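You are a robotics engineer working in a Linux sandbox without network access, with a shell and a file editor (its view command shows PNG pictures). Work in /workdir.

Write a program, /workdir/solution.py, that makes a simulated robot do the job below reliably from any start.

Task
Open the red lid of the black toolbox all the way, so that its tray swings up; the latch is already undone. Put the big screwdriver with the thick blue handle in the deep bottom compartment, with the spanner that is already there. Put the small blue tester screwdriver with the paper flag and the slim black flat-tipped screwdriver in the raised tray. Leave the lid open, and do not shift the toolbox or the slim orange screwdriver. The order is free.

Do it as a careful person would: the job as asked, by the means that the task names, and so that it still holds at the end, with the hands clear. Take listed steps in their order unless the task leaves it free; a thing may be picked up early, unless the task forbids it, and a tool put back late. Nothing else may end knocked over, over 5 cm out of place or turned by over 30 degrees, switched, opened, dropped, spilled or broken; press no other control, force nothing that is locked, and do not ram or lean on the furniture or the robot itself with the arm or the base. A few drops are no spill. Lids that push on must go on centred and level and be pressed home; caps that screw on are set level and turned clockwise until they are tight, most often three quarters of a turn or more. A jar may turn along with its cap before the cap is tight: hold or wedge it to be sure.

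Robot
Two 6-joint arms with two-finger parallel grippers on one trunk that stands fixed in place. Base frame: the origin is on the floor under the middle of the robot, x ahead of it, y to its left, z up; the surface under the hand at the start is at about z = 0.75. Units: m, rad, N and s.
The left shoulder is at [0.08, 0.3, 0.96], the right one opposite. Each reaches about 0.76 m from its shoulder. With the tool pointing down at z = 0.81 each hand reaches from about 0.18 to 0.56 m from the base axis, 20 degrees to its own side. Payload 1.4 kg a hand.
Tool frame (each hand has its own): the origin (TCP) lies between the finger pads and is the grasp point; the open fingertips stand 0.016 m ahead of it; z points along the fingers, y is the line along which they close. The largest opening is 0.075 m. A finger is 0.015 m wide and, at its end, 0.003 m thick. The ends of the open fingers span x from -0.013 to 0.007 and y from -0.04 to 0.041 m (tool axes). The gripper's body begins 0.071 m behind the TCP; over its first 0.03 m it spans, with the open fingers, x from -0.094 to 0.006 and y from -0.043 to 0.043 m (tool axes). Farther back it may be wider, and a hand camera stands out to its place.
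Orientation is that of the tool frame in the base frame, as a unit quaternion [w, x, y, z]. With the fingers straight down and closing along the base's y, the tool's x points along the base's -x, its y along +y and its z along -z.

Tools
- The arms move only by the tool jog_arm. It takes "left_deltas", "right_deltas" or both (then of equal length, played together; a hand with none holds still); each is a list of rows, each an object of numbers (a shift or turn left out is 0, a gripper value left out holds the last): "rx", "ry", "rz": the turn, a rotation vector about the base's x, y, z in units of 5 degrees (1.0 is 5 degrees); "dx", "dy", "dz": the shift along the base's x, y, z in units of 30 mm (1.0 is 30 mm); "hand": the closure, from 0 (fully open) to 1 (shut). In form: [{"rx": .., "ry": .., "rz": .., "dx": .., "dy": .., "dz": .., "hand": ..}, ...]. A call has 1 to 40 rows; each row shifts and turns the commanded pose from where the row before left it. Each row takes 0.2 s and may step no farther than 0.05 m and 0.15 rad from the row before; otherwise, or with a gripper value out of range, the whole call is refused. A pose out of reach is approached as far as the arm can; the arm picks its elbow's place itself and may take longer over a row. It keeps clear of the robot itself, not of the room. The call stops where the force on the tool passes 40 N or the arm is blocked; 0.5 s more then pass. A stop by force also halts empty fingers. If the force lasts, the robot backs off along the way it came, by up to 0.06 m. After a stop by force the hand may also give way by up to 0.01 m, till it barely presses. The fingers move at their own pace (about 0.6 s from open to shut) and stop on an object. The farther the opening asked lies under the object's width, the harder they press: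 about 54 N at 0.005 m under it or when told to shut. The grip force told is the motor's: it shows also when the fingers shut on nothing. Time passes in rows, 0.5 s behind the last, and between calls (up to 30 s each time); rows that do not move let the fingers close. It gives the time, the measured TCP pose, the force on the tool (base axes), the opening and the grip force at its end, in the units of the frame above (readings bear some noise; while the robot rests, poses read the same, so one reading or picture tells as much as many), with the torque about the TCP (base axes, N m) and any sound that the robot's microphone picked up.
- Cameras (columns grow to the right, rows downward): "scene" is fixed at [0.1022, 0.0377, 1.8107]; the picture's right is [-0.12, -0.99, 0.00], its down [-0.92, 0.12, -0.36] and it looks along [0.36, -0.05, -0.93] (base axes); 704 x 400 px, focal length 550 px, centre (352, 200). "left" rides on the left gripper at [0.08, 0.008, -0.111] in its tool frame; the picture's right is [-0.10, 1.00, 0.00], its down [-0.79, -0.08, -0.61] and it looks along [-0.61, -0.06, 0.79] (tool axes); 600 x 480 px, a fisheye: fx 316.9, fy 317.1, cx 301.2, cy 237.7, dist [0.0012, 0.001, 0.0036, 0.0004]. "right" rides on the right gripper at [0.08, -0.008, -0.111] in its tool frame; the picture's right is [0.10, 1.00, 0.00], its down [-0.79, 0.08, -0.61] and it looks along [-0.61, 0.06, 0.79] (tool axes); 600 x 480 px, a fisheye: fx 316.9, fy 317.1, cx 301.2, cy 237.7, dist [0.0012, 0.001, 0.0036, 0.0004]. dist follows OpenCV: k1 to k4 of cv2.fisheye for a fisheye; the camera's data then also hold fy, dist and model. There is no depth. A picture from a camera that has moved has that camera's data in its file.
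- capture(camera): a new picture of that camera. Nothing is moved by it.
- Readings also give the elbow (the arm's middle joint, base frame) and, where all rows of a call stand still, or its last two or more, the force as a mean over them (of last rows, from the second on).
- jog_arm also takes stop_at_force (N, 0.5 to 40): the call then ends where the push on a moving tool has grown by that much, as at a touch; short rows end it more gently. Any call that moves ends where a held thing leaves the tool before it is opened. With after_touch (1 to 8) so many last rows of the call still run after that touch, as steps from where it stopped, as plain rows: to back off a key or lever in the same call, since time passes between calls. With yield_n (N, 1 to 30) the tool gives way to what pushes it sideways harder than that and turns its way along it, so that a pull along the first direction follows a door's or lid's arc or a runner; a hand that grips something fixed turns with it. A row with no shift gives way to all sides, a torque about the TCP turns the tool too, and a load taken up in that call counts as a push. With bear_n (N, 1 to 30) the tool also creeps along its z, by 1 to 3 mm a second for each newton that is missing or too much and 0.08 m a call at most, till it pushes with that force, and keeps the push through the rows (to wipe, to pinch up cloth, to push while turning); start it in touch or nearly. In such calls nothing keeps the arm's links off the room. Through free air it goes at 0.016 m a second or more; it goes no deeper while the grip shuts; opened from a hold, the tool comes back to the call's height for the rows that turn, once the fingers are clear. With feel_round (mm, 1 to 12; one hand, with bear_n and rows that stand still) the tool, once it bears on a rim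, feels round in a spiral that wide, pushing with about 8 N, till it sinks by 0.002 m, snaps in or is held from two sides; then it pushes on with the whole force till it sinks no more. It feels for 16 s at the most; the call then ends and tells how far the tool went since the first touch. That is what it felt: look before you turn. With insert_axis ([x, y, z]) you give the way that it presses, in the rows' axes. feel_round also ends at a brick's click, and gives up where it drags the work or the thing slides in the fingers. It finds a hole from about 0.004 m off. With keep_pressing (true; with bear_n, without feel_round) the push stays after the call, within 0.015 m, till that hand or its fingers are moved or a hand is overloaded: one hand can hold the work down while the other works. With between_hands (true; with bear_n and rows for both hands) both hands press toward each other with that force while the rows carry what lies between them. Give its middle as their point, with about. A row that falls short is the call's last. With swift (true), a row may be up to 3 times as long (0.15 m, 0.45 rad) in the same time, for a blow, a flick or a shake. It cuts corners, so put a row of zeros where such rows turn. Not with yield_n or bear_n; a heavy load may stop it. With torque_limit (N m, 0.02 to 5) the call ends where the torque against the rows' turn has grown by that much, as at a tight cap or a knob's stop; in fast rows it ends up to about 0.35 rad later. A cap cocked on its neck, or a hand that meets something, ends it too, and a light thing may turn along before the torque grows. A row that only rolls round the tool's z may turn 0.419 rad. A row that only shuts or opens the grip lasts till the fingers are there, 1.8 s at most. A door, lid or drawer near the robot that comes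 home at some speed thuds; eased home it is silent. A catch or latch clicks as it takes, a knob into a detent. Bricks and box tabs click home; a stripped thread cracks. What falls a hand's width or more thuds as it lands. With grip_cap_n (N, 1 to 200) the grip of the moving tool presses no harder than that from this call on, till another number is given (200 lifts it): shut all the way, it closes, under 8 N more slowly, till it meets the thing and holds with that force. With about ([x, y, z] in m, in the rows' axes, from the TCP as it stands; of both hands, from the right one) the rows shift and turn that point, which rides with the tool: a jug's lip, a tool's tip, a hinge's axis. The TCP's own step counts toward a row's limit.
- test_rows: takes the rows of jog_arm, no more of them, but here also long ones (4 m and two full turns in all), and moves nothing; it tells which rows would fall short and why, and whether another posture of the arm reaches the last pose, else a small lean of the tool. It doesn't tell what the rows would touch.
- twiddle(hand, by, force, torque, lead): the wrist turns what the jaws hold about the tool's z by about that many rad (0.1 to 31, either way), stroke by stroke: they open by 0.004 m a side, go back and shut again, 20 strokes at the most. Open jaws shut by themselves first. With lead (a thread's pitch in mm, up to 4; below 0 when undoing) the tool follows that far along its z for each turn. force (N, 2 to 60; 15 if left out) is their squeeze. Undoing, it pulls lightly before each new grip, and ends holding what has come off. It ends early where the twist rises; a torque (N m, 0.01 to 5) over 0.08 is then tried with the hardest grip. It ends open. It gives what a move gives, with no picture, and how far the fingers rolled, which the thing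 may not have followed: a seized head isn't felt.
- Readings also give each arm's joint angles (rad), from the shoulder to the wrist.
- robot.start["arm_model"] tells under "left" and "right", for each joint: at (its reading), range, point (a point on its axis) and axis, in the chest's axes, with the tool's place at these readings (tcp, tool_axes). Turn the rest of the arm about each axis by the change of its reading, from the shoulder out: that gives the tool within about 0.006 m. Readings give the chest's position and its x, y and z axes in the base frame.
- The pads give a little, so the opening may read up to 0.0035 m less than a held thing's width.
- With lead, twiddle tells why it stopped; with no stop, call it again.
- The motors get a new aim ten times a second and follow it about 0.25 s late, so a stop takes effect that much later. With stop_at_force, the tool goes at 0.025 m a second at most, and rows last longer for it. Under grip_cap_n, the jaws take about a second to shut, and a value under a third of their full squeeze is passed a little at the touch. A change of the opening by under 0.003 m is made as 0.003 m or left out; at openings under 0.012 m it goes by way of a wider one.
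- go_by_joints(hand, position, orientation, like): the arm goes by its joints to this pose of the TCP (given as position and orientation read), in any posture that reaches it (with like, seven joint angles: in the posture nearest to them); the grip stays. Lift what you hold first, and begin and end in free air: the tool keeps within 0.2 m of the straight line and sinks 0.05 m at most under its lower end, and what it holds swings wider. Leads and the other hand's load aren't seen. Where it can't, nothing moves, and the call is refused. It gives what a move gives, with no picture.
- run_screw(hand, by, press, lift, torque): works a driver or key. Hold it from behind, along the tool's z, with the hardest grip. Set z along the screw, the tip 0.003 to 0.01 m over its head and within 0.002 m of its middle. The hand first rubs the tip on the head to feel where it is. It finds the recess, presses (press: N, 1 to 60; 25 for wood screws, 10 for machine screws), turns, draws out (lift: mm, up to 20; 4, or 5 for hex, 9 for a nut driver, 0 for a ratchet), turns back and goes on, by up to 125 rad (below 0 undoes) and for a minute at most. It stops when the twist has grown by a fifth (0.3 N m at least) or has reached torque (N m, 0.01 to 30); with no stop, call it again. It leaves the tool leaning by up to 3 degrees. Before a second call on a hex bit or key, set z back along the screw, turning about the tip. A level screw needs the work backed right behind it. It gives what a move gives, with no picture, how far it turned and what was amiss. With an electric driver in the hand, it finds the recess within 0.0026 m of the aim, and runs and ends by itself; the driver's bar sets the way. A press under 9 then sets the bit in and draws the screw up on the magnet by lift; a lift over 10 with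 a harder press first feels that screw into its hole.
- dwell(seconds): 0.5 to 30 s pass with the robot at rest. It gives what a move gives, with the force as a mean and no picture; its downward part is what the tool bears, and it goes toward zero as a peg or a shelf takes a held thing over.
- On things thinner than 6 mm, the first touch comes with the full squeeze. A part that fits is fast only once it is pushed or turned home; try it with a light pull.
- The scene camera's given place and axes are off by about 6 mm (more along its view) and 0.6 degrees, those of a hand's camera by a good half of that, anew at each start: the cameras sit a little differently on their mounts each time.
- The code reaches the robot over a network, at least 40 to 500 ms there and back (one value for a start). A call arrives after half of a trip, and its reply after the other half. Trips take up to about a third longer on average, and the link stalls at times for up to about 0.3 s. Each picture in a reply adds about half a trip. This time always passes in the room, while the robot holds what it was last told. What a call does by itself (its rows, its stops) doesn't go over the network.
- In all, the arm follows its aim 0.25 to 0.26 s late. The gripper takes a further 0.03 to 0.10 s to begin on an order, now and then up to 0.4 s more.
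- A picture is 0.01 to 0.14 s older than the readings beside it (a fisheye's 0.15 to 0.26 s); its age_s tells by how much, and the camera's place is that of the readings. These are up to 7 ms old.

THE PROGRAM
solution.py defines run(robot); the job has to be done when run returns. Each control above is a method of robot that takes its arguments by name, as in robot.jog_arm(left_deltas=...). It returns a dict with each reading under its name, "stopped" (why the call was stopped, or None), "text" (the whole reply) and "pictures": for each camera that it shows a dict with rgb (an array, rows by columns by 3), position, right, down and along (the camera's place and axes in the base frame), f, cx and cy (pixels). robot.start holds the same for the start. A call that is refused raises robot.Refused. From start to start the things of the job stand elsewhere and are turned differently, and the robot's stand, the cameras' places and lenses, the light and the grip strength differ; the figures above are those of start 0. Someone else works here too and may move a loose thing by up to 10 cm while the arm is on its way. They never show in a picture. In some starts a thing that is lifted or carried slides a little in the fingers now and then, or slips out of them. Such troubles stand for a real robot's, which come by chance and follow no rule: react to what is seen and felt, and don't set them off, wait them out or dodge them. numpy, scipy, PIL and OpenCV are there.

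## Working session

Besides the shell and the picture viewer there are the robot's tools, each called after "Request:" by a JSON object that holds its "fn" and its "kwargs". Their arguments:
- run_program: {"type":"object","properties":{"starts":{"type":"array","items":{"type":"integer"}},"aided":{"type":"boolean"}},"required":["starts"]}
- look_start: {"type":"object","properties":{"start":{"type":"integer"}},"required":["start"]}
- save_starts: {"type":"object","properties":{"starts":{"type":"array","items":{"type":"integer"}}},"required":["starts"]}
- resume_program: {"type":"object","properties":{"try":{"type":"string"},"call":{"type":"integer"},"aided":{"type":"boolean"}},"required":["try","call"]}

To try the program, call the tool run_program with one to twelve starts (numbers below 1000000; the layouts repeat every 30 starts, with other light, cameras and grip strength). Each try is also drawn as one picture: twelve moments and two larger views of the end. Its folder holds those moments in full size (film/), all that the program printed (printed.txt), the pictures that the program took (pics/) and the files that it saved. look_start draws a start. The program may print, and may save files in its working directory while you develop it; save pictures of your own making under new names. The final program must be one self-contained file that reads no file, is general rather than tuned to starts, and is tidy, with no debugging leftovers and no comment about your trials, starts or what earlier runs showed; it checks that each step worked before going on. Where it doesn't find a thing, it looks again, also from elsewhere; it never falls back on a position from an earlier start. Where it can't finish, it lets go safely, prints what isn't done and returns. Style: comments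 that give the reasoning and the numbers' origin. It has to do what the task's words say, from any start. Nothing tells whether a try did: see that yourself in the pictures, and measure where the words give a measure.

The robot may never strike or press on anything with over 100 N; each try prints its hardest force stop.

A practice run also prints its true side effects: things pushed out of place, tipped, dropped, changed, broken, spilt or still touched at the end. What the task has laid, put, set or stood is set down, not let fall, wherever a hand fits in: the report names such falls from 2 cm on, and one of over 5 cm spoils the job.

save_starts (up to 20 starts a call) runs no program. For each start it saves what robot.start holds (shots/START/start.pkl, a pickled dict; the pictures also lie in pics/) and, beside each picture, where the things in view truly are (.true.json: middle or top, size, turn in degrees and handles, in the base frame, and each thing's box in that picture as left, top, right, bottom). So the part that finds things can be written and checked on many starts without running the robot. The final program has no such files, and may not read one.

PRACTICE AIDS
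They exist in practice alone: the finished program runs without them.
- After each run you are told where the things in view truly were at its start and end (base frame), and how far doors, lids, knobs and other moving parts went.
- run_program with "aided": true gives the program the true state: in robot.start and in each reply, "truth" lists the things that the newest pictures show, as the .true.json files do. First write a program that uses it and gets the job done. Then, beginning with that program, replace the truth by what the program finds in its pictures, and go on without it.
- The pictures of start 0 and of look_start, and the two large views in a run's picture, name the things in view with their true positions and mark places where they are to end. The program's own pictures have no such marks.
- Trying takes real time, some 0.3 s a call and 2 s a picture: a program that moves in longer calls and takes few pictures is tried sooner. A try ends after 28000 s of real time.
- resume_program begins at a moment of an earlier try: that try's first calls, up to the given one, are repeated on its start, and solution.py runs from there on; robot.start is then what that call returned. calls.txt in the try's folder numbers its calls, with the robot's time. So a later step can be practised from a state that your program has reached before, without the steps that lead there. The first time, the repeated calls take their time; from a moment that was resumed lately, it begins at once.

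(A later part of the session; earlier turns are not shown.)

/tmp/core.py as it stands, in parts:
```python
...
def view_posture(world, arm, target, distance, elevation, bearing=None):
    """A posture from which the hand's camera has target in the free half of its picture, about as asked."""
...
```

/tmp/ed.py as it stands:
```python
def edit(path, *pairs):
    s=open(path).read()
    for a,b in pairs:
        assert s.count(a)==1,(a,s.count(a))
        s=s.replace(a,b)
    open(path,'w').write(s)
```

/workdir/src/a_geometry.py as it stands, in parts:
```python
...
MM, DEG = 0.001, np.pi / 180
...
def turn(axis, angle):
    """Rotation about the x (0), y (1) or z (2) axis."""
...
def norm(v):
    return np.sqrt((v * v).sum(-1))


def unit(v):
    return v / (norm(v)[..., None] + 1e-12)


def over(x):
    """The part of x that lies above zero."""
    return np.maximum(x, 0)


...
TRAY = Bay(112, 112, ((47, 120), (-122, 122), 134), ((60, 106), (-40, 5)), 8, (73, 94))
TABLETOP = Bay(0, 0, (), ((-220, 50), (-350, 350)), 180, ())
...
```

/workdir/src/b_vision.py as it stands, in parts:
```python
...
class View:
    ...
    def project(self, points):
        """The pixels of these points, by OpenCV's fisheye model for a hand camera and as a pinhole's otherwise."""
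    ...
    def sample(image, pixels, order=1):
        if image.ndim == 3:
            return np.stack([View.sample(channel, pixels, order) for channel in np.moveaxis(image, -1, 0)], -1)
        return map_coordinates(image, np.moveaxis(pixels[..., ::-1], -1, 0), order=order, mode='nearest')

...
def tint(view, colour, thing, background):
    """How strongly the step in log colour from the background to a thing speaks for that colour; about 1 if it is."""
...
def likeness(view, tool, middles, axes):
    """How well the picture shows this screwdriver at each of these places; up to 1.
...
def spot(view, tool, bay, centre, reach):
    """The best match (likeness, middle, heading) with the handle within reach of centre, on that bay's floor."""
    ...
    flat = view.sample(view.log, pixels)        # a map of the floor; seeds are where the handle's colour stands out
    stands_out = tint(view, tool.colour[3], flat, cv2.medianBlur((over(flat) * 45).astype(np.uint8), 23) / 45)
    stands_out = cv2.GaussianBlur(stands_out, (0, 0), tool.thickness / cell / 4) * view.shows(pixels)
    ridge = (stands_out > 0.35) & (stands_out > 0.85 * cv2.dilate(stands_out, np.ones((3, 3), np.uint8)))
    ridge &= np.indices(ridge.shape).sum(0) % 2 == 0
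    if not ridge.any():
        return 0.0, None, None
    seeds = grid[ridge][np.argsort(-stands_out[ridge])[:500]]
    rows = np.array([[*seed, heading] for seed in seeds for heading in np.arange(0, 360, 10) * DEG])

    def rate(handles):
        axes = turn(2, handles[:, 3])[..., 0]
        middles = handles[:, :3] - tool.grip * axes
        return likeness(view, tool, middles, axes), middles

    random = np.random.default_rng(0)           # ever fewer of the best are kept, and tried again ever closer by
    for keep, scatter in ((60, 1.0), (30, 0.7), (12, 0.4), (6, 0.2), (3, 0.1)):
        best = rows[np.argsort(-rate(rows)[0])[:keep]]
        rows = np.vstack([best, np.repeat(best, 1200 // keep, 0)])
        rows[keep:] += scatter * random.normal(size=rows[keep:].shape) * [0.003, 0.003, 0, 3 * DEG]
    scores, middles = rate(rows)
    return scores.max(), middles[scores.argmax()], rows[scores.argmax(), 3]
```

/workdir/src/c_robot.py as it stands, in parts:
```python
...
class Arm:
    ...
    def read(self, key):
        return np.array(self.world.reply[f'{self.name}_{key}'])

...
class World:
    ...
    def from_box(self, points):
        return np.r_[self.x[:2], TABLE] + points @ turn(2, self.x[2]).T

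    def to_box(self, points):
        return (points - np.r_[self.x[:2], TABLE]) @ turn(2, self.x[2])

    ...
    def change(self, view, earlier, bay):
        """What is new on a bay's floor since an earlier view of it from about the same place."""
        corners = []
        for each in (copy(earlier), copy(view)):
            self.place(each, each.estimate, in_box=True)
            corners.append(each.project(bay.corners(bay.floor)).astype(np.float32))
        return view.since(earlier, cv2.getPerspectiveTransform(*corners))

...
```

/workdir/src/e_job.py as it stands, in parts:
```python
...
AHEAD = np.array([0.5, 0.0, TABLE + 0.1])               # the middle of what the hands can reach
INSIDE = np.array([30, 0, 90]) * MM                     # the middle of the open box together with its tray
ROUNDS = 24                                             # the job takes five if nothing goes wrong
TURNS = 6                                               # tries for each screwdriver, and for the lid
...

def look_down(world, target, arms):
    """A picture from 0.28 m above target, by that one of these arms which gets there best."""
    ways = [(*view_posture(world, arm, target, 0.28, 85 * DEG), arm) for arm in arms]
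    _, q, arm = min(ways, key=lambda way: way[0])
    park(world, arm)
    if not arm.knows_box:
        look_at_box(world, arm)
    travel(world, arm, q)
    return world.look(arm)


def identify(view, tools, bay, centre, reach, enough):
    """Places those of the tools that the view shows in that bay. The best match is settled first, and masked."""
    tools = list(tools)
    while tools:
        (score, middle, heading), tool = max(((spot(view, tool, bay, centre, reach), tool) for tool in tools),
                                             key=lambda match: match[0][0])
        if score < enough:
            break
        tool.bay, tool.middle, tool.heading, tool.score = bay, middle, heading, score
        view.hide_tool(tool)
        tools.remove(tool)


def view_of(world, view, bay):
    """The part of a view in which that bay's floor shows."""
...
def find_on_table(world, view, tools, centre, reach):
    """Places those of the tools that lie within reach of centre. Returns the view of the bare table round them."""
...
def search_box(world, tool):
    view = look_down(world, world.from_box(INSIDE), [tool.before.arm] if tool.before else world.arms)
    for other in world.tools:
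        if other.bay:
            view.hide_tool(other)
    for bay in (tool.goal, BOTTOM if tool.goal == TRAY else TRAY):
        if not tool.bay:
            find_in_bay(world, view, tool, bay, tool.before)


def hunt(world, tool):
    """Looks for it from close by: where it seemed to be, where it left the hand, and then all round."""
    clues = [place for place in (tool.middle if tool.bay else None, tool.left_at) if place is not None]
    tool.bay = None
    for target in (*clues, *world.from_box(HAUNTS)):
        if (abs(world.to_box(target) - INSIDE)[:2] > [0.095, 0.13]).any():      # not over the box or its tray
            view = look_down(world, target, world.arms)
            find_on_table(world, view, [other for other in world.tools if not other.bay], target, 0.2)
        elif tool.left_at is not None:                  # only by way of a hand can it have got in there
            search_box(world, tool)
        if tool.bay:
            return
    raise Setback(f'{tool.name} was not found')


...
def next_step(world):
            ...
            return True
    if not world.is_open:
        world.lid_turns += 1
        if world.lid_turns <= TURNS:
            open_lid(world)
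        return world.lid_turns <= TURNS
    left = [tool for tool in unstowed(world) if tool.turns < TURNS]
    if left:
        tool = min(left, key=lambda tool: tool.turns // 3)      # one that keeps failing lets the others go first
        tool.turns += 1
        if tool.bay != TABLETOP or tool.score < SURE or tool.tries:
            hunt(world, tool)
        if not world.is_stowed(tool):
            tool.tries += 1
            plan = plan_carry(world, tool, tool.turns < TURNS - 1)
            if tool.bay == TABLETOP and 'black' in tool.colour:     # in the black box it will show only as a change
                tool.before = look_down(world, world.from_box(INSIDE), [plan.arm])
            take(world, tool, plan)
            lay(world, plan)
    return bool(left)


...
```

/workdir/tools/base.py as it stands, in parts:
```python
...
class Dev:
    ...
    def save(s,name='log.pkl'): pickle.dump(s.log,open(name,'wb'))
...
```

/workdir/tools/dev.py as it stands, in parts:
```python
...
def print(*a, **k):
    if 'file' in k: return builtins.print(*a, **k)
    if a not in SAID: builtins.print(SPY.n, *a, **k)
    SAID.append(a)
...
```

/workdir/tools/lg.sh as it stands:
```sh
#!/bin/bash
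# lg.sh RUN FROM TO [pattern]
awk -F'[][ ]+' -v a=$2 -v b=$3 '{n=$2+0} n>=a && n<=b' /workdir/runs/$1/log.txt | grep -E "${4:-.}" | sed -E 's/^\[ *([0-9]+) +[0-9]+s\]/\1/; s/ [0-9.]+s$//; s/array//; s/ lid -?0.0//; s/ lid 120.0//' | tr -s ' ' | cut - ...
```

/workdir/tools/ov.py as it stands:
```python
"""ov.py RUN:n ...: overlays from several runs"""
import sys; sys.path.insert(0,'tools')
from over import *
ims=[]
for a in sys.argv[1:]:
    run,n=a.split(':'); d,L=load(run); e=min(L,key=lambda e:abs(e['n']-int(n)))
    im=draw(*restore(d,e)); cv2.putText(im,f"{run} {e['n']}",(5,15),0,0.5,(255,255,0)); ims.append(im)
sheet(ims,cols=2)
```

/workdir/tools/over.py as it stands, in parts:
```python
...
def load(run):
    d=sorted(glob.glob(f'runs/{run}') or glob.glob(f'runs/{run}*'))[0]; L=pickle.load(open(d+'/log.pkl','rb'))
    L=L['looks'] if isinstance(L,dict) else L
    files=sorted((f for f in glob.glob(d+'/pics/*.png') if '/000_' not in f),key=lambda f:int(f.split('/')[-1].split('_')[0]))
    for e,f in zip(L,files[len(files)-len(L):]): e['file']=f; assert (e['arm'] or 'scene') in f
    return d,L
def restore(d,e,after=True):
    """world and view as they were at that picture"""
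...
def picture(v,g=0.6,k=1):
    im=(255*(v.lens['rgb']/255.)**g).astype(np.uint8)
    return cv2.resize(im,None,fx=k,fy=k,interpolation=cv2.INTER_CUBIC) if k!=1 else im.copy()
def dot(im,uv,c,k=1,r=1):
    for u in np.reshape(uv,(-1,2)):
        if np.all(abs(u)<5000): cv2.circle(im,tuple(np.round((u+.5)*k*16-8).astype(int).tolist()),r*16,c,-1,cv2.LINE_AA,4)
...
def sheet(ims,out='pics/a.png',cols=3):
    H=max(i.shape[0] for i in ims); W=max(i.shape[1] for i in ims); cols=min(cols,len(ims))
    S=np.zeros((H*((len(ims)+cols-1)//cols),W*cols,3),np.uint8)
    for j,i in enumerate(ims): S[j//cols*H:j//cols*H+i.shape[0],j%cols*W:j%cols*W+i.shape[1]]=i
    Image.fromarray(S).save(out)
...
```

Request:
{"fn": "run_program", "kwargs": {"starts": [989230,556787,19,4], "aided": true}}

```text
start 989230: the program ran to its end; ended at 422 s after 159 calls; force stops 0; side effects: none; picture: runs/033_start989230/film.png
truly, at the start (base frame, m): toolbox lid middle [0.539, 0.044, 0.871], turned to -0.0 degrees (shut 0.0, open 120.0); big cross-head screwdriver middle [0.477, 0.302, 0.76], turned -43.0 degrees; mains tester screwdriver middle [0.584, -0.22, 0.756], turned -42.0 degrees; slim flat screwdriver middle [0.613, 0.21, 0.755], turned 175.0 degrees; tester flag label middle [0.585, -0.247, 0.754], turned to 4.0 degrees (shut 0.0, open 170.0); slim cross-head screwdriver middle [0.608, -0.356, 0.755], turned 0.0 degrees; toolbox latch middle [0.462, 0.044, 0.81], turned to 160.0 degrees (shut 0.0, open 160.0); toolbox handle middle [0.568, 0.044, 0.88], turned to -0.0 degrees (shut 0.0, open 90.0); toolbox middle [0.536, 0.044, 0.797], turned -90.0 degrees
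truly, at the end (base frame, m): toolbox lid middle [0.674, 0.044, 0.897], turned to 120.0 degrees (shut 0.0, open 120.0); big cross-head screwdriver middle [0.517, 0.046, 0.763], turned -95.0 degrees; toolbox bottom top [0.528, 0.044, 0.754], turned -90.0 degrees; mains tester screwdriver middle [0.629, 0.023, 0.868], turned 100.0 degrees; toolbox tray inside top [0.621, 0.019, 0.862], turned -90.0 degrees; slim flat screwdriver middle [0.611, 0.042, 0.867], turned 90.0 degrees
truly, parts that move: toolbox lid turns from 0 (shut) to 120 (open) degrees: -0 at the start, -0 to 120 on the way, 120 at the end; tester flag label turns from 0 (shut) to 170 (open) degrees: 4 at the start, 3.1 to 4.1 on the way, 3.1 at the end; toolbox latch turns from 0 (shut) to 160 (open) degrees: 160 at the start, 160 to 160 on the way, 160 at the end; toolbox handle turns from 0 (shut) to 90 (open) degrees: -0 at the start, -0 to -0 on the way, 0 at the end; toolbox tray turns from 0 (shut) to 120 (open) degrees: 120 at the start, 120 to 120 on the way, 120 at the end; right tray link turns from 0 (shut) to 120 (open) degrees: 120 at the start, 120 to 120 on the way, 120 at the end; left tray link turns from 0 (shut) to 120 (open) degrees: 120 at the start, 120 to 120 on the way, 120 at the end
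66 Setback: no way was found to carry the slim black screwdriver.
85 Setback: the slim black screwdriver is not where it was seen.
159 Done: the lid is open and the screwdrivers are in their places.
159 END cpu 67

start 556787: the program ran to its end; ended at 834 s after 254 calls; force stops 0; side effects: none; picture: runs/033_start556787/film.png
truly, at the start (base frame, m): toolbox lid middle [0.579, -0.05, 0.871], turned to -0.0 degrees (shut 0.0, open 120.0); big cross-head screwdriver middle [0.543, 0.34, 0.76], turned -5.0 degrees; mains tester screwdriver middle [0.592, -0.266, 0.756], turned 150.0 degrees; toolbox tray inside top [0.586, -0.075, 0.834], turned -90.0 degrees; slim flat screwdriver middle [0.635, 0.264, 0.755], turned -26.0 degrees; tester flag label middle [0.586, -0.24, 0.754], turned to 4.0 degrees (shut 0.0, open 170.0); toolbox latch middle [0.502, -0.05, 0.81], turned to 160.0 degrees (shut 0.0, open 160.0); slim cross-head screwdriver middle [0.648, -0.45, 0.755], turned 0.0 degrees; toolbox middle [0.576, -0.05, 0.797], turned -90.0 degrees; toolbox handle middle [0.608, -0.05, 0.88], turned to -0.0 degrees (shut 0.0, open 90.0); right cable port cover middle [0.8, -0.399, 0.738], turned -90.0 degrees
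truly, at the end (base frame, m): toolbox lid middle [0.714, -0.05, 0.897], turned to 120.0 degrees (shut 0.0, open 120.0); big cross-head screwdriver middle [0.555, -0.06, 0.768], turned -83.0 degrees; toolbox bottom top [0.568, -0.05, 0.754], turned -90.0 degrees; mains tester screwdriver middle [0.672, -0.067, 0.868], turned -90.0 degrees; toolbox tray inside top [0.661, -0.075, 0.862], turned -90.0 degrees; slim flat screwdriver middle [0.684, -0.062, 0.867], turned -95.0 degrees
truly, parts that move: toolbox lid turns from 0 (shut) to 120 (open) degrees: -0 at the start, -0 to 120 on the way, 120 at the end; tester flag label turns from 0 (shut) to 170 (open) degrees: 4 at the start, -30.8 to 4 on the way, -30.8 at the end; toolbox latch turns from 0 (shut) to 160 (open) degrees: 160 at the start, 160 to 160 on the way, 160 at the end; toolbox handle turns from 0 (shut) to 90 (open) degrees: -0 at the start, -0 to -0 on the way, 0 at the end; toolbox tray turns from 0 (shut) to 120 (open) degrees: 120 at the start, 120 to 120 on the way, 120 at the end; left tray link turns from 0 (shut) to 120 (open) degrees: 120 at the start, 120 to 120 on the way, 120 at the end; right tray link turns from 0 (shut) to 120 (open) degrees: 120 at the start, 120 to 120 on the way, 120 at the end
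148 Setback: the blue tester was not found.
254 Not done: the blue tester was not seen in its place.
254 END cpu 99

start 19: the program ran to its end; ended at 1004 s after 301 calls; force stops 0; side effects: none; picture: runs/033_start19/film.png
truly, at the start (base frame, m): toolbox lid middle [0.662, -0.05, 0.871], turned to -0.0 degrees (shut 0.0, open 120.0); big cross-head screwdriver middle [0.5, 0.157, 0.76], turned 121.0 degrees; mains tester screwdriver middle [0.569, -0.334, 0.756], turned 8.0 degrees; toolbox tray inside top [0.669, -0.075, 0.834], turned -90.0 degrees; slim flat screwdriver middle [0.639, 0.245, 0.755], turned -14.0 degrees; tester flag label middle [0.59, -0.352, 0.754], turned to 4.0 degrees (shut 0.0, open 170.0); toolbox latch middle [0.585, -0.05, 0.81], turned to 160.0 degrees (shut 0.0, open 160.0); slim cross-head screwdriver middle [0.731, -0.45, 0.755], turned 0.0 degrees; toolbox middle [0.659, -0.05, 0.797], turned -90.0 degrees; toolbox handle middle [0.691, -0.05, 0.88], turned to -0.0 degrees (shut 0.0, open 90.0)
truly, at the end (base frame, m): toolbox lid middle [0.797, -0.05, 0.897], turned to 120.0 degrees (shut 0.0, open 120.0); big cross-head screwdriver middle [0.666, -0.062, 0.774], turned 93.0 degrees; toolbox bottom top [0.651, -0.05, 0.754], turned -90.0 degrees; mains tester screwdriver middle [0.748, -0.079, 0.868], turned 102.0 degrees; toolbox tray inside top [0.744, -0.075, 0.862], turned -90.0 degrees; slim flat screwdriver middle [0.761, -0.075, 0.867], turned 100.0 degrees
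truly, parts that move: toolbox lid turns from 0 (shut) to 120 (open) degrees: -0 at the start, -0 to 120 on the way, 120 at the end; tester flag label turns from 0 (shut) to 170 (open) degrees: 4 at the start, -14.4 to 4.1 on the way, -14.4 at the end; toolbox latch turns from 0 (shut) to 160 (open) degrees: 160 at the start, 160 to 160 on the way, 160 at the end; toolbox handle turns from 0 (shut) to 90 (open) degrees: -0 at the start, -0 to -0 on the way, 0 at the end; left tray link turns from 0 (shut) to 120 (open) degrees: 120 at the start, 120 to 120 on the way, 120 at the end; toolbox tray turns from 0 (shut) to 120 (open) degrees: 120 at the start, 120 to 120 on the way, 120 at the end; right tray link turns from 0 (shut) to 120 (open) degrees: 120 at the start, 120 to 120 on the way, 120 at the end
195 Setback: the blue tester was not found.
301 Not done: the blue tester was not seen in its place.
301 END cpu 134

start 4: the program ran to its end; ended at 300 s after 137 calls; force stops 0; side effects: none; picture: runs/033_start4/film.png
truly, at the start (base frame, m): toolbox lid middle [0.539, -0.077, 0.871], turned to -0.0 degrees (shut 0.0, open 120.0); big cross-head screwdriver middle [0.452, 0.332, 0.76], turned -90.0 degrees; mains tester screwdriver middle [0.596, -0.416, 0.756], turned 165.0 degrees; slim flat screwdriver middle [0.636, 0.252, 0.755], turned -18.0 degrees; tester flag label middle [0.583, -0.392, 0.754], turned to 4.0 degrees (shut 0.0, open 170.0); toolbox latch middle [0.462, -0.077, 0.81], turned to 160.0 degrees (shut 0.0, open 160.0); toolbox handle middle [0.568, -0.077, 0.88], turned to -0.0 degrees (shut 0.0, open 90.0); toolbox middle [0.536, -0.077, 0.797], turned -90.0 degrees; slim cross-head screwdriver middle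 [0.608, -0.477, 0.755], turned 0.0 degrees; right cable port cover middle [0.8, -0.349, 0.738], turned -90.0 degrees
truly, at the end (base frame, m): toolbox lid middle [0.674, -0.077, 0.897], turned to 120.0 degrees (shut 0.0, open 120.0); big cross-head screwdriver middle [0.512, -0.058, 0.763], turned -92.0 degrees; toolbox bottom top [0.528, -0.077, 0.754], turned -90.0 degrees; mains tester screwdriver middle [0.629, -0.104, 0.868], turned -91.0 degrees; toolbox tray inside top [0.621, -0.102, 0.862], turned -90.0 degrees; slim flat screwdriver middle [0.645, -0.081, 0.867], turned -89.0 degrees
truly, parts that move: toolbox lid turns from 0 (shut) to 120 (open) degrees: -0 at the start, -0 to 120 on the way, 120 at the end; tester flag label turns from 0 (shut) to 170 (open) degrees: 4 at the start, -43.6 to 4.1 on the way, -43.5 at the end; toolbox latch turns from 0 (shut) to 160 (open) degrees: 160 at the start, 160 to 160 on the way, 160 at the end; toolbox handle turns from 0 (shut) to 90 (open) degrees: -0 at the start, -0 to -0 on the way, 0 at the end; left tray link turns from 0 (shut) to 120 (open) degrees: 120 at the start, 120 to 120 on the way, 120 at the end; toolbox tray turns from 0 (shut) to 120 (open) degrees: 120 at the start, 120 to 120 on the way, 120 at the end; right tray link turns from 0 (shut) to 120 (open) degrees: 120 at the start, 120 to 120 on the way, 120 at the end
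137 Done: the lid is open and the screwdrivers are in their places.
137 END cpu 42
```

```bash
cd /workdir && for r in 989230 556787 19 4; do echo == $r; W=150 tools/lg.sh 033_start$r 40 210 'spot .*(tray|bottom)|SETB' | head -12; done; tools/lg.sh 033_start989230 55 90 'spot .*black|SETB|PLAN'
```

```text
== 989230
62 spot scene big blue s bottom 0.44 (([465.3, 47.5, 766.5]), 85) err [-51.7 1.5 3.5] 179.7
64 spot left big blue s bottom 0.85 (([513.5, 59.2, 766.5]), 267) err [-3.5 13.2 3.5] 1.8
66 SETBACK no way was found to carry the slim black screwdriver
85 SETBACK the slim black screwdriver is not where it was seen
125 spot scene slim black tray 0.54 (([567.6, 120.3, 867.2]), 276) err [-43.4 78.3 0.2] -174.4
151 spot scene slim black tray 0.39 (([569.8, -48.2, 867.2]), 259) err [-41.2 -90.2 0.2] 168.8
151 spot scene blue teste tray 0.38 (([569.3, -23.9, 869. ]), 272) err [-59.7 -46.9 1. ] 171.8
153 spot left blue teste tray 0.67 (([622. , 28.4, 869. ]), 100) err [-7. 5.4 1. ] -0.3
155 spot scene slim black tray 0.35 (([640.6, 178.9, 867.2]), 91) err [ 29.6 136.9 0.2] 1.3
157 spot left slim black tray 0.80 (([601.7, 74.9, 867.2]), 265) err [-9.3 32.9 0.2] 175.3
== 556787
61 spot scene big blue s bottom 0.86 (([561.6, -55.2, 766.5]), 278) err [ 6.6 4.8 -1.5] 0.9
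65 spot right big blue s bottom 0.92 (([558.1, -67.8, 766.5]), 276) err [ 3.1 -7.8 -1.5] -1.2
94 spot scene slim black tray 0.93 (([685.2, -63.5, 867.2]), 269) err [ 3.2 -1.5 0.2] 4.3
96 spot left slim black tray 0.98 (([683. , -68.8, 867.2]), 264) err [ 1. -6.8 0.2] -1.0
123 spot scene blue teste tray 0.93 (([672.2, -77.7, 869. ]), 267) err [ 0.2 -10.7 1. ] -2.8
125 spot right blue teste tray 0.41 (([724.3, -47.3, 869. ]), 328) err [52.3 19.7 1. ] 58.5
125 spot right blue teste bottom 0.00 None 
126 spot right blue teste tray 0.37 (([699.4, -12.7, 869. ]), 264) err [27.4 54.3 1. ] -6.0
126 spot right blue teste bottom 0.00 None 
148 spot right blue teste tray 0.38 (([684. , -52.1, 869. ]), 239) err [12. 14.9 1. ] -31.4
148 spot right blue teste bottom 0.00 None 
148 SETBACK the blue tester was not found
== 19
86 spot scene big blue s bottom 0.57 (([651.9, -71.1, 766.5]), 281) err [-14.1 -9.1 -7.5] -172.2
88 spot right big blue s bottom 0.93 (([663.2, -62.3, 766.5]), 93) err [-2.8 -0.3 -7.5] 0.3
142 spot scene slim black tray 0.96 (([757.6, -72.5, 867.2]), 278) err [-5.4 1.5 0.2] -177.1
144 spot right slim black tray 0.96 (([753.3, -71. , 867.2]), 95) err [-9.7 3. 0.2] -0.2
170 spot scene blue teste tray 0.93 (([741.4, -78.2, 869. ]), 102) err [-6.6 0.8 1. ] 0.2
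172 spot right blue teste tray 0.53 (([738.9, -76.4, 869. ]), 102) err [-9.1 2.6 1. ] 0.0
172 spot right blue teste bottom 0.39 (([ 596.1, -101. , 761. ]), 271) err [-151.9 -22. -107. ] 168.6
173 spot right blue teste tray 0.53 (([738.3, -77.8, 869. ]), 101) err [-9.7 1.2 1. ] -1.1
173 spot right blue teste bottom 0.38 (([591.2, -90.2, 761. ]), 86) err [-156.8 -11.2 -107. ] -16.1
195 spot right blue teste tray 0.53 (([737.7, -76.9, 869. ]), 100) err [-10.3 2.1 1. ] -1.8
195 spot right blue teste bottom 0.39 (([593.8, -96.3, 761. ]), 272) err [-154.2 -17.3 -107. ] 170.2
195 SETBACK the blue tester was not found
== 4
63 spot scene big blue s bottom 0.82 (([524.6, -56.8, 766.5]), 266) err [12.6 1.2 3.5] -2.2
67 spot right big blue s bottom 0.82 (([519.2, -66.2, 766.5]), 270) err [ 7.2 -8.2 3.5] 1.7
97 spot scene slim black tray 0.87 (([651.7, -91.5, 867.2]), 268) err [ 6.7 -10.5 0.2] -2.8
100 spot left slim black tray 0.97 (([592. , -49.6, 867.2]), 88) err [-53. 31.4 0.2] 177.3
133 spot scene blue teste tray 0.84 (([ 630.8, -114. , 869. ]), 265) err [ 1.8 -10. 1. ] -3.6
135 spot right blue teste tray 0.81 (([ 627. , -115.7, 869. ]), 268) err [ -2. -11.7 1. ] -1.2
62 spot scene slim black table 0.67 (([791.8, 529.6, 755.2]), 282) err [178.8 319.6 0.2] 106.7
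62 spot scene slim black table 0.67 (([791.8, 529.6, 755.2]), 282) err [178.8 319.6 0.2] 106.7
66 spot scene slim black table 0.68 (([791.1, 529.4, 755.2]), 282) err [178.1 319.4 0.2] 106.7
66 spot scene slim black table 0.68 (([791.1, 529.4, 755.2]), 282) err [178.1 319.4 0.2] 106.7
66 SETBACK no way was found to carry the slim black screwdriver
67 spot scene slim black table 0.66 (([785.9, 552.3, 755.2]), 103) err [172.9 342.3 0.2] -71.7
67 spot scene slim black table 0.66 (([785.9, 552.3, 755.2]), 103) err [172.9 342.3 0.2] -71.7
69 spot left slim black table 0.42 (([826. , 497.3, 755.2]), 262) err [213. 287.3 0.2] 86.6
71 spot left slim black table 0.54 (([634.5, 217.7, 755.2]), 1) err [21.5 7.7 0.2] -174.3
74 spot right slim black table 0.48 (([655.6, -97.9, 755.2]), -1) err [ 42.6 -307.9 0.2] -176.1
77 spot left slim black table 0.43 (([463.1, -44.8, 755.2]), 112) err [-149.9 -254.8 0.2] -62.7
79 spot left slim black table 0.69 (([670.1, 217.3, 755.2]), 355) err [57.1 7.3 0.2] 179.9
79 PLAN the slim black screwdriver: left cost 6.7 flips 01 grasp [ 29.3 -15.9 -0.1] tray [ 75.6 -12.4 9.1 -2.4 3.7 22.2]
85 spot left slim black table 0.59 (([603.9, 220.7, 755.2]), 175) err [-9.1 10.7 0.2] 0.3
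85 SETBACK the slim black screwdriver is not where it was seen
87 spot scene slim black table 0.67 (([790.4, 529.7, 755.2]), 281) err [177.4 319.7 0.2] 106.4
87 spot scene slim black table 0.67 (([790.4, 529.7, 755.2]), 281) err [177.4 319.7 0.2] 106.4
89 spot left slim black table 0.44 (([828.7, 590.9, 755.2]), 91) err [215.7 380.9 0.2] -83.6
```

```bash
cd /workdir && cat > /tmp/t3.py <<'P'
import sys; sys.path.insert(0,'tools')
from over import *
ims=[]
def pair(run,n1):
    d,L=load(run)
    e1=[e for e in L if e['n']==n1][0]
    e0=[e for e in L if e['n']<n1 and e['arm']==e1['arm'] and e['tools'][1][2]=='table' and e['tool'] is None]
    e0=min(e0,key=lambda e:norm(e['reading']-e1['reading']))
    print(run,e0['n'],n1,(e0['reading']-e1['reading'])/DEG,[f[1:3] for f in e0['fits']+e1['fits']])
    w,a=restore(d,e0); w,b=restore(d,e1)
    c=view_of(w,w.change(b,a,TRAY),TRAY)
    return [picture(a),picture(b),np.clip(c.log*1500*(0.3+0.7*c.free[...,None]),0,255).astype(np.uint8)]
for r,n in (('033_start4',100),('033_start989230',157),('033_start556787',96)): ims+=pair(r,n)
sheet(ims,cols=3)
P
python3 /tmp/t3.py; python3 - <<'P'
from PIL import Image
im=Image.open('/workdir/pics/a.png'); im.resize((1500,1200)).save('/workdir/pics/b.png')
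P
python3 tools/ov.py 033_start989230:71 033_start989230:79 033_start989230:85 033_start989230:87
```

```text
033_start4 73 100 [ 0.   1.2 -1.8  0.8 -0.7 -0.7] [(109, np.float64(0.6526946107784432)), (110, np.float64(0.6432748538011696))]
033_start989230 82 157 [ 0.5 -0.2  0.4  0.1 -0.5  0.3] [(144, np.float64(0.8135593220338984)), (130, np.float64(0.7386363636363636))]
033_start556787 69 96 [-0.1  0.3 -1.2  1.2 -0.2  0. ] [(114, np.float64(0.6440677966101694)), (122, np.float64(0.7011494252873564))]
```

View /workdir/pics/b.png

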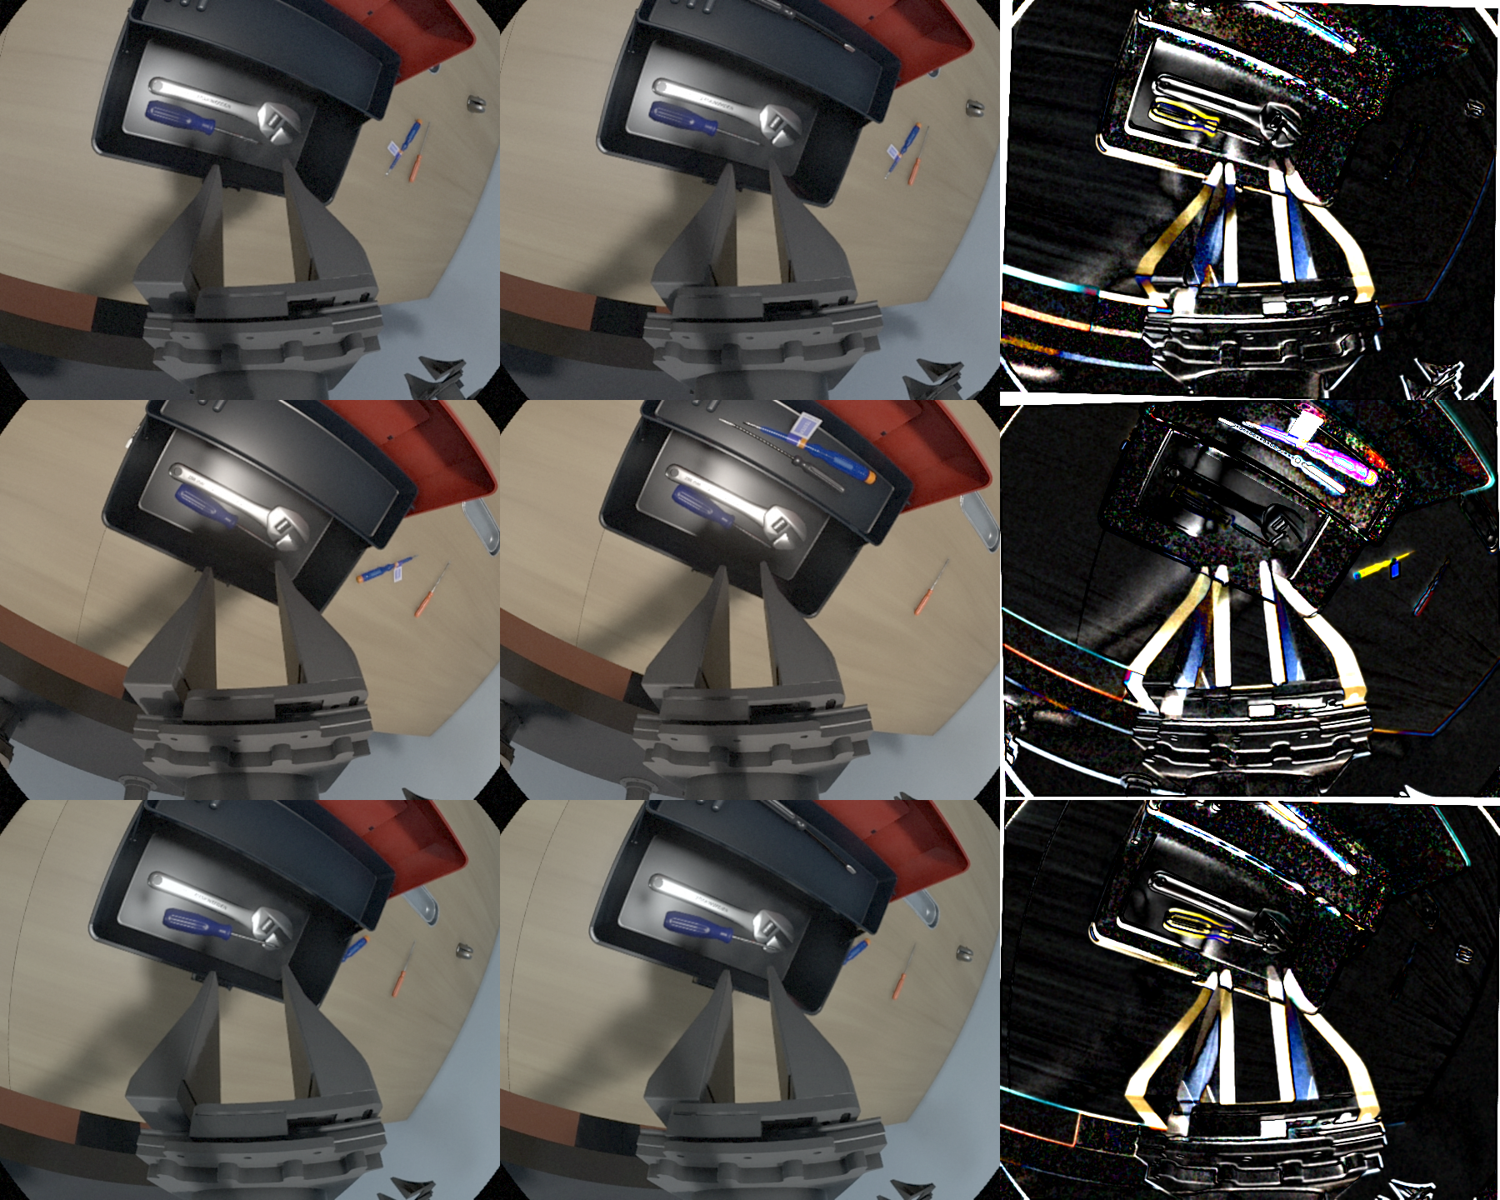

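View /workdir/pics/a.png

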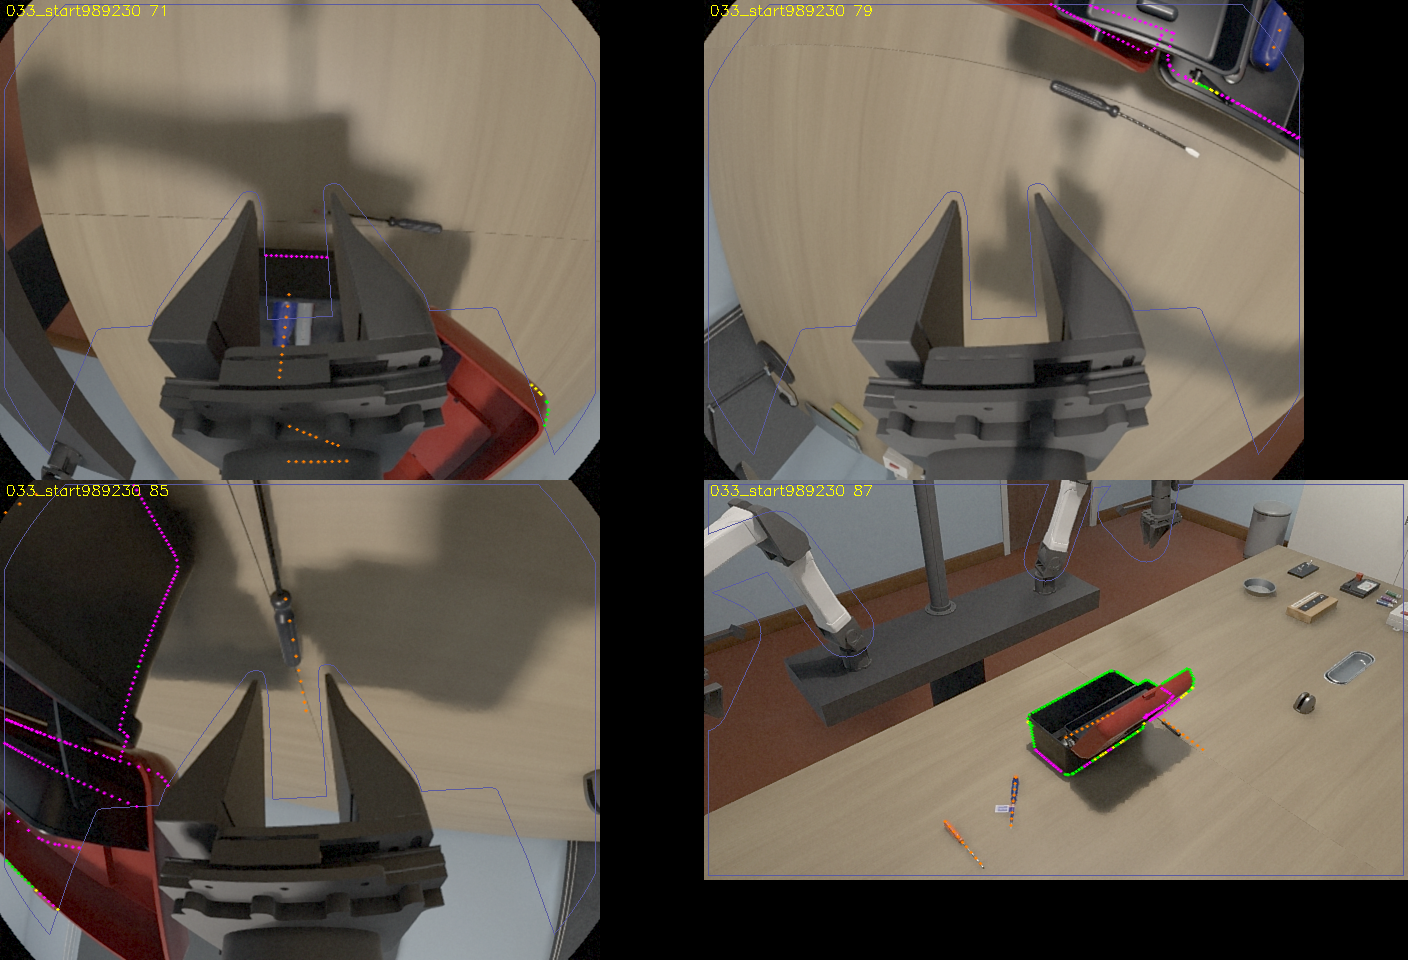

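```bash
cd /workdir && cat > /tmp/t4.py <<'P'
import sys; sys.path.insert(0,'tools')
from over import *
np.set_printoptions(precision=2)
def marks(view, tool, middle, heading):
    axes=turn(2,heading)[:,0][None]; middles=middle[None]
    past = np.array([0.009, 0.015])
    along = np.r_[tool.along, tool.along[0] - past, tool.along[-1] + past]
    radius, wanted = (np.r_[values, values[[1, 1, -1, -1]]] for values in (tool.radius, tool.colour))
    points = middles[:, None] + along[:, None] * axes[:, None]
    rays = points - view.eye
    pad = np.maximum(0.003, 1.8 * norm(rays) / view.lens['f'])
    lanes = np.stack(np.broadcast_arrays(-radius - pad, radius + pad, -0.6 * radius, 0.6 * radius))
    pixels = view.project(points + lanes[..., None] * unit(np.cross(axes[:, None], rays)))
    c=view.sample(view.log, pixels)[:,0]
    print((c[:2]-c[2:]).mean(-1)); print(np.array([np.tanh(over(tint(view,wanted[k],c[2:,k],c[:2,k])).min()) for k in range(len(along))]))
d,L=load('033_start989230'); e=[e for e in L if e['n']==79][0]
w,v=restore(d,e,False); t=w.tools[1]
s,m,h=spot(v,t,TABLETOP,np.array([.63,.21,.75]),0.08); print(s,m,h/DEG); marks(v,t,m,h)
rng=np.random.default_rng(0); H=h+np.pi+rng.normal(size=20000)*4*DEG; M=m-0.064*turn(2,h)[:,0]+rng.normal(size=(20000,3))*[.006,.003,0]
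S=likeness(v,t,M,turn(2,H)[...,0]); k=S.argmax(); print(S[k],M[k],H[k]/DEG); marks(v,t,M[k],H[k])
im=picture(v,1,k=4); dot(im,v.project(m+t.along[:,None]*turn(2,h)[:,0]),(255,0,0),4,2); dot(im,v.project(M[k]+t.along[:,None]*turn(2,H[k])[:,0]),(0,255,0),4,2)
Image.fromarray(im[160:700,1000:2100]).save('pics/a.png')
P
python3 /tmp/t4.py
```

```text
0.825748570894715 [0.61 0.22 0.76] 175.4276871525185
[[ 1.24  1.08  0.93  0.91  0.93  1.02  0.75  0.56  0.02  0.49  0.34  0.48  0.46  0.46  0.48 -0.17 -0.51  0.16  0.15  0.   -0.  ]
 [ 0.47  0.56  0.75  0.91  1.08  1.13  0.65  0.56  0.01  0.66  0.29  0.69  0.48  0.74  0.7  -0.34 -0.65 -0.17 -0.2  -0.01 -0.02]]
[0.73 0.81 0.91 0.95 0.95 0.97 0.86 0.81 0.03 0.99 0.89 0.98 0.98 0.98 0.98 0.68 0.99 0.   0.   0.   0.01]
0.687448414548551 [0.67 0.22 0.76] 354.8325436429354
[[ 0.07  0.6   0.76  1.09  1.07  0.93  0.8   0.59  0.48 -0.39 -0.22 -0.17 -0.18 -0.2  -0.15 -0.04 -0.    0.09  0.11  0.01  0.  ]
 [ 0.02  0.5   0.64  1.06  0.94  0.89  0.87  0.98  1.26  0.12  0.13  0.2   0.26  0.3   0.14  0.04 -0.07  0.02  0.02 -0.18 -0.12]]
[0.03 0.77 0.86 0.97 0.95 0.94 0.92 0.83 0.74 0.52 0.57 0.69 0.71 0.75 0.61 0.17 0.02 0.05 0.04 0.03 0.  ]
```

View /workdir/pics/a.png

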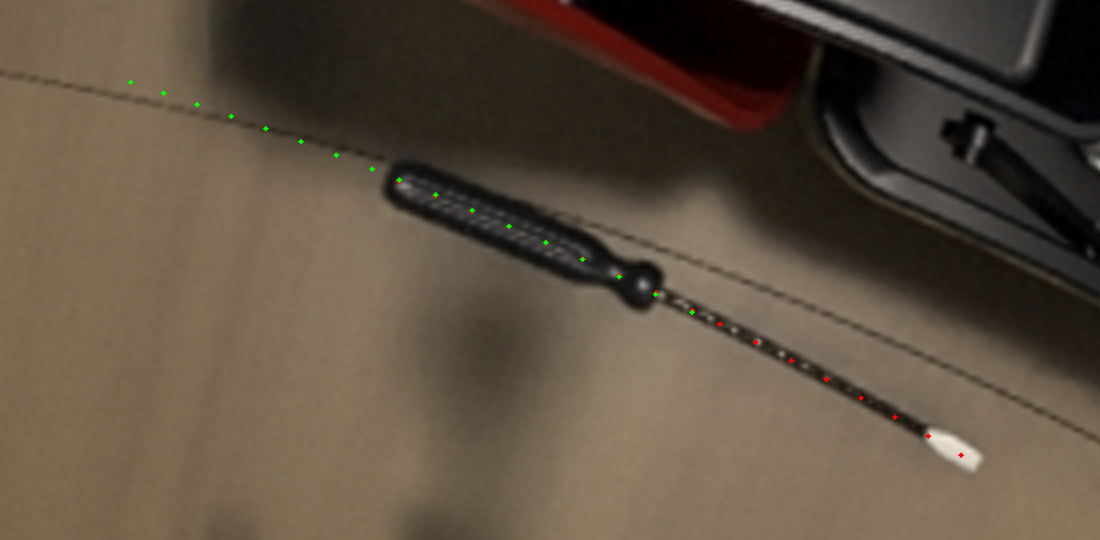

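```bash
cd /workdir && cat > /tmp/t5.py <<'P'
import sys; sys.path.insert(0,'tools')
from over import *
np.set_printoptions(precision=3)
for n,target in ((79,[170,200,0]),(71,[0,270,0])):
    d,L=load('033_start989230'); e=[e for e in L if e['n']==n][0]
    w,v=restore(d,e,False); t=w.tools[1]; c=w.from_box(np.array(target)*MM)
    s,m,h=spot(v,t,TABLETOP,np.array([.63,.21,.75]),0.08); print(s,m,h/DEG)
    t.bay=None
    vv=find_on_table(w,v,[],c,0.2)
    print('masked likeness',likeness(vv,t,m[None],turn(2,h)[:,0][None]), 'search',spot(vv,t,TABLETOP,c,0.2))
P
python3 /tmp/t5.py
```

```text
0.825748570894715 [0.608 0.223 0.755] 175.4276871525185
masked likeness [0.826] search (np.float64(0.6943275667850125), array([0.67 , 0.217, 0.755]), np.float64(6.194671829434047))
0.5390371919251405 [0.635 0.218 0.755] 0.6810648408569673
masked likeness [0.539] search (np.float64(0.5389984077845629), array([0.634, 0.218, 0.755]), np.float64(0.012726003371067066))
```

```bash
cd /workdir && python3 - <<'P'
exec(open('/tmp/ed.py').read())
s=open('src/b_vision.py').read()
a=s.index("    rows = np.array([[*seed, heading] for seed in seeds")
s=s[:a].rstrip('\n')+'''

    def rate(handles):
        axes = turn(2, handles[:, 3])[..., 0]
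        middles = handles[:, :3] - tool.grip * axes
        return likeness(view, tool, middles, axes), middles

    def match(headings):
        """Ever fewer of the best places are kept, and tried again ever closer by."""
        rows, random = np.array([[*seed, heading] for seed in seeds for heading in headings]), np.random.default_rng(0)
        for keep, scatter in ((60, 1.0), (30, 0.7), (12, 0.4), (6, 0.2), (3, 0.1)):
            best = rows[np.argsort(-rate(rows)[0])[:keep]]
            rows = np.vstack([best, np.repeat(best, 1200 // keep, 0)])
            rows[keep:] += scatter * random.normal(size=rows[keep:].shape) * [0.003, 0.003, 0, 3 * DEG]
        scores, middles = rate(rows)
        return scores.max(), middles[scores.argmax()], rows[scores.argmax(), 3]

    # A handle fits either way round, and coarse headings may miss the thin shaft: the reverse gets a finer try.
    first = match(np.arange(0, 360, 10) * DEG)
    return max(first, match(first[2] + np.arange(172, 190, 2) * DEG), key=lambda found: found[0])
'''
open('src/b_vision.py','w').write(s)
edit('src/e_job.py',
("""def look_down(world, target, arms):
    \"\"\"A picture from 0.28 m above target, by that one of these arms which gets there best.\"\"\"
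    ways = [(*view_posture(world, arm, target, 0.28, 85 * DEG), arm) for arm in arms]
""","""def look_down(world, target, distance, arms):
    \"\"\"A picture from above target, by that one of these arms which gets there best.\"\"\"
    ways = [(*view_posture(world, arm, target, distance, 85 * DEG), arm) for arm in arms]
"""),
("""def identify(""","""def look_inside(world, arms):
    \"\"\"From 0.36 m the bottom and the tray together just fit into the part of the picture above the fingers.\"\"\"
    return look_down(world, world.from_box(np.array([50, 0, 90]) * MM), 0.36, arms)


def identify("""),
("""INSIDE = np.array([30, 0, 90]) * MM                     # the middle of the open box together with its tray
""",""),
("""    view = look_down(world, world.from_box(INSIDE), [tool.before.arm] if tool.before else world.arms)
    for other in world.tools:
        if other.bay:
""","""    view = look_inside(world, [tool.before.arm] if tool.before else world.arms)
    for other in world.tools:
        if other.bay and 'blue' in other.colour:        # one blue handle is easily taken for the other
"""),
("""        if (abs(world.to_box(target) - INSIDE)[:2] > [0.095, 0.13]).any():      # not over the box or its tray
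            view = look_down(world, target, world.arms)
""","""        if (abs(world.to_box(target)[:2] - [0.03, 0]) > [0.095, 0.13]).any():       # not over the box or its tray
            view = look_down(world, target, 0.28, world.arms)
"""),
("look_down(world, world.from_box(INSIDE), [plan.arm])","look_inside(world, [plan.arm])"),
("""        tool = min(left, key=lambda tool: tool.turns // 3)      # one that keeps failing lets the others go first
""","""        # One that was laid but not yet seen comes first; one that keeps failing lets the others go ahead.
        tool = min(left, key=lambda tool: (tool.bay != tool.goal, tool.turns // 3))
"""))
P
tools/build.sh dev blind; python3 /tmp/t5.py
```

```text
0.825748570894715 [0.608 0.223 0.755] 175.4276871525185
masked likeness [0.826] search (np.float64(0.8261807825093945), array([0.608, 0.223, 0.755]), np.float64(9.347768425912562))
0.5390371919251405 [0.635 0.218 0.755] 0.6810648408569673
masked likeness [0.539] search (np.float64(0.5389984077845629), array([0.634, 0.218, 0.755]), np.float64(0.012726003371067066))
```

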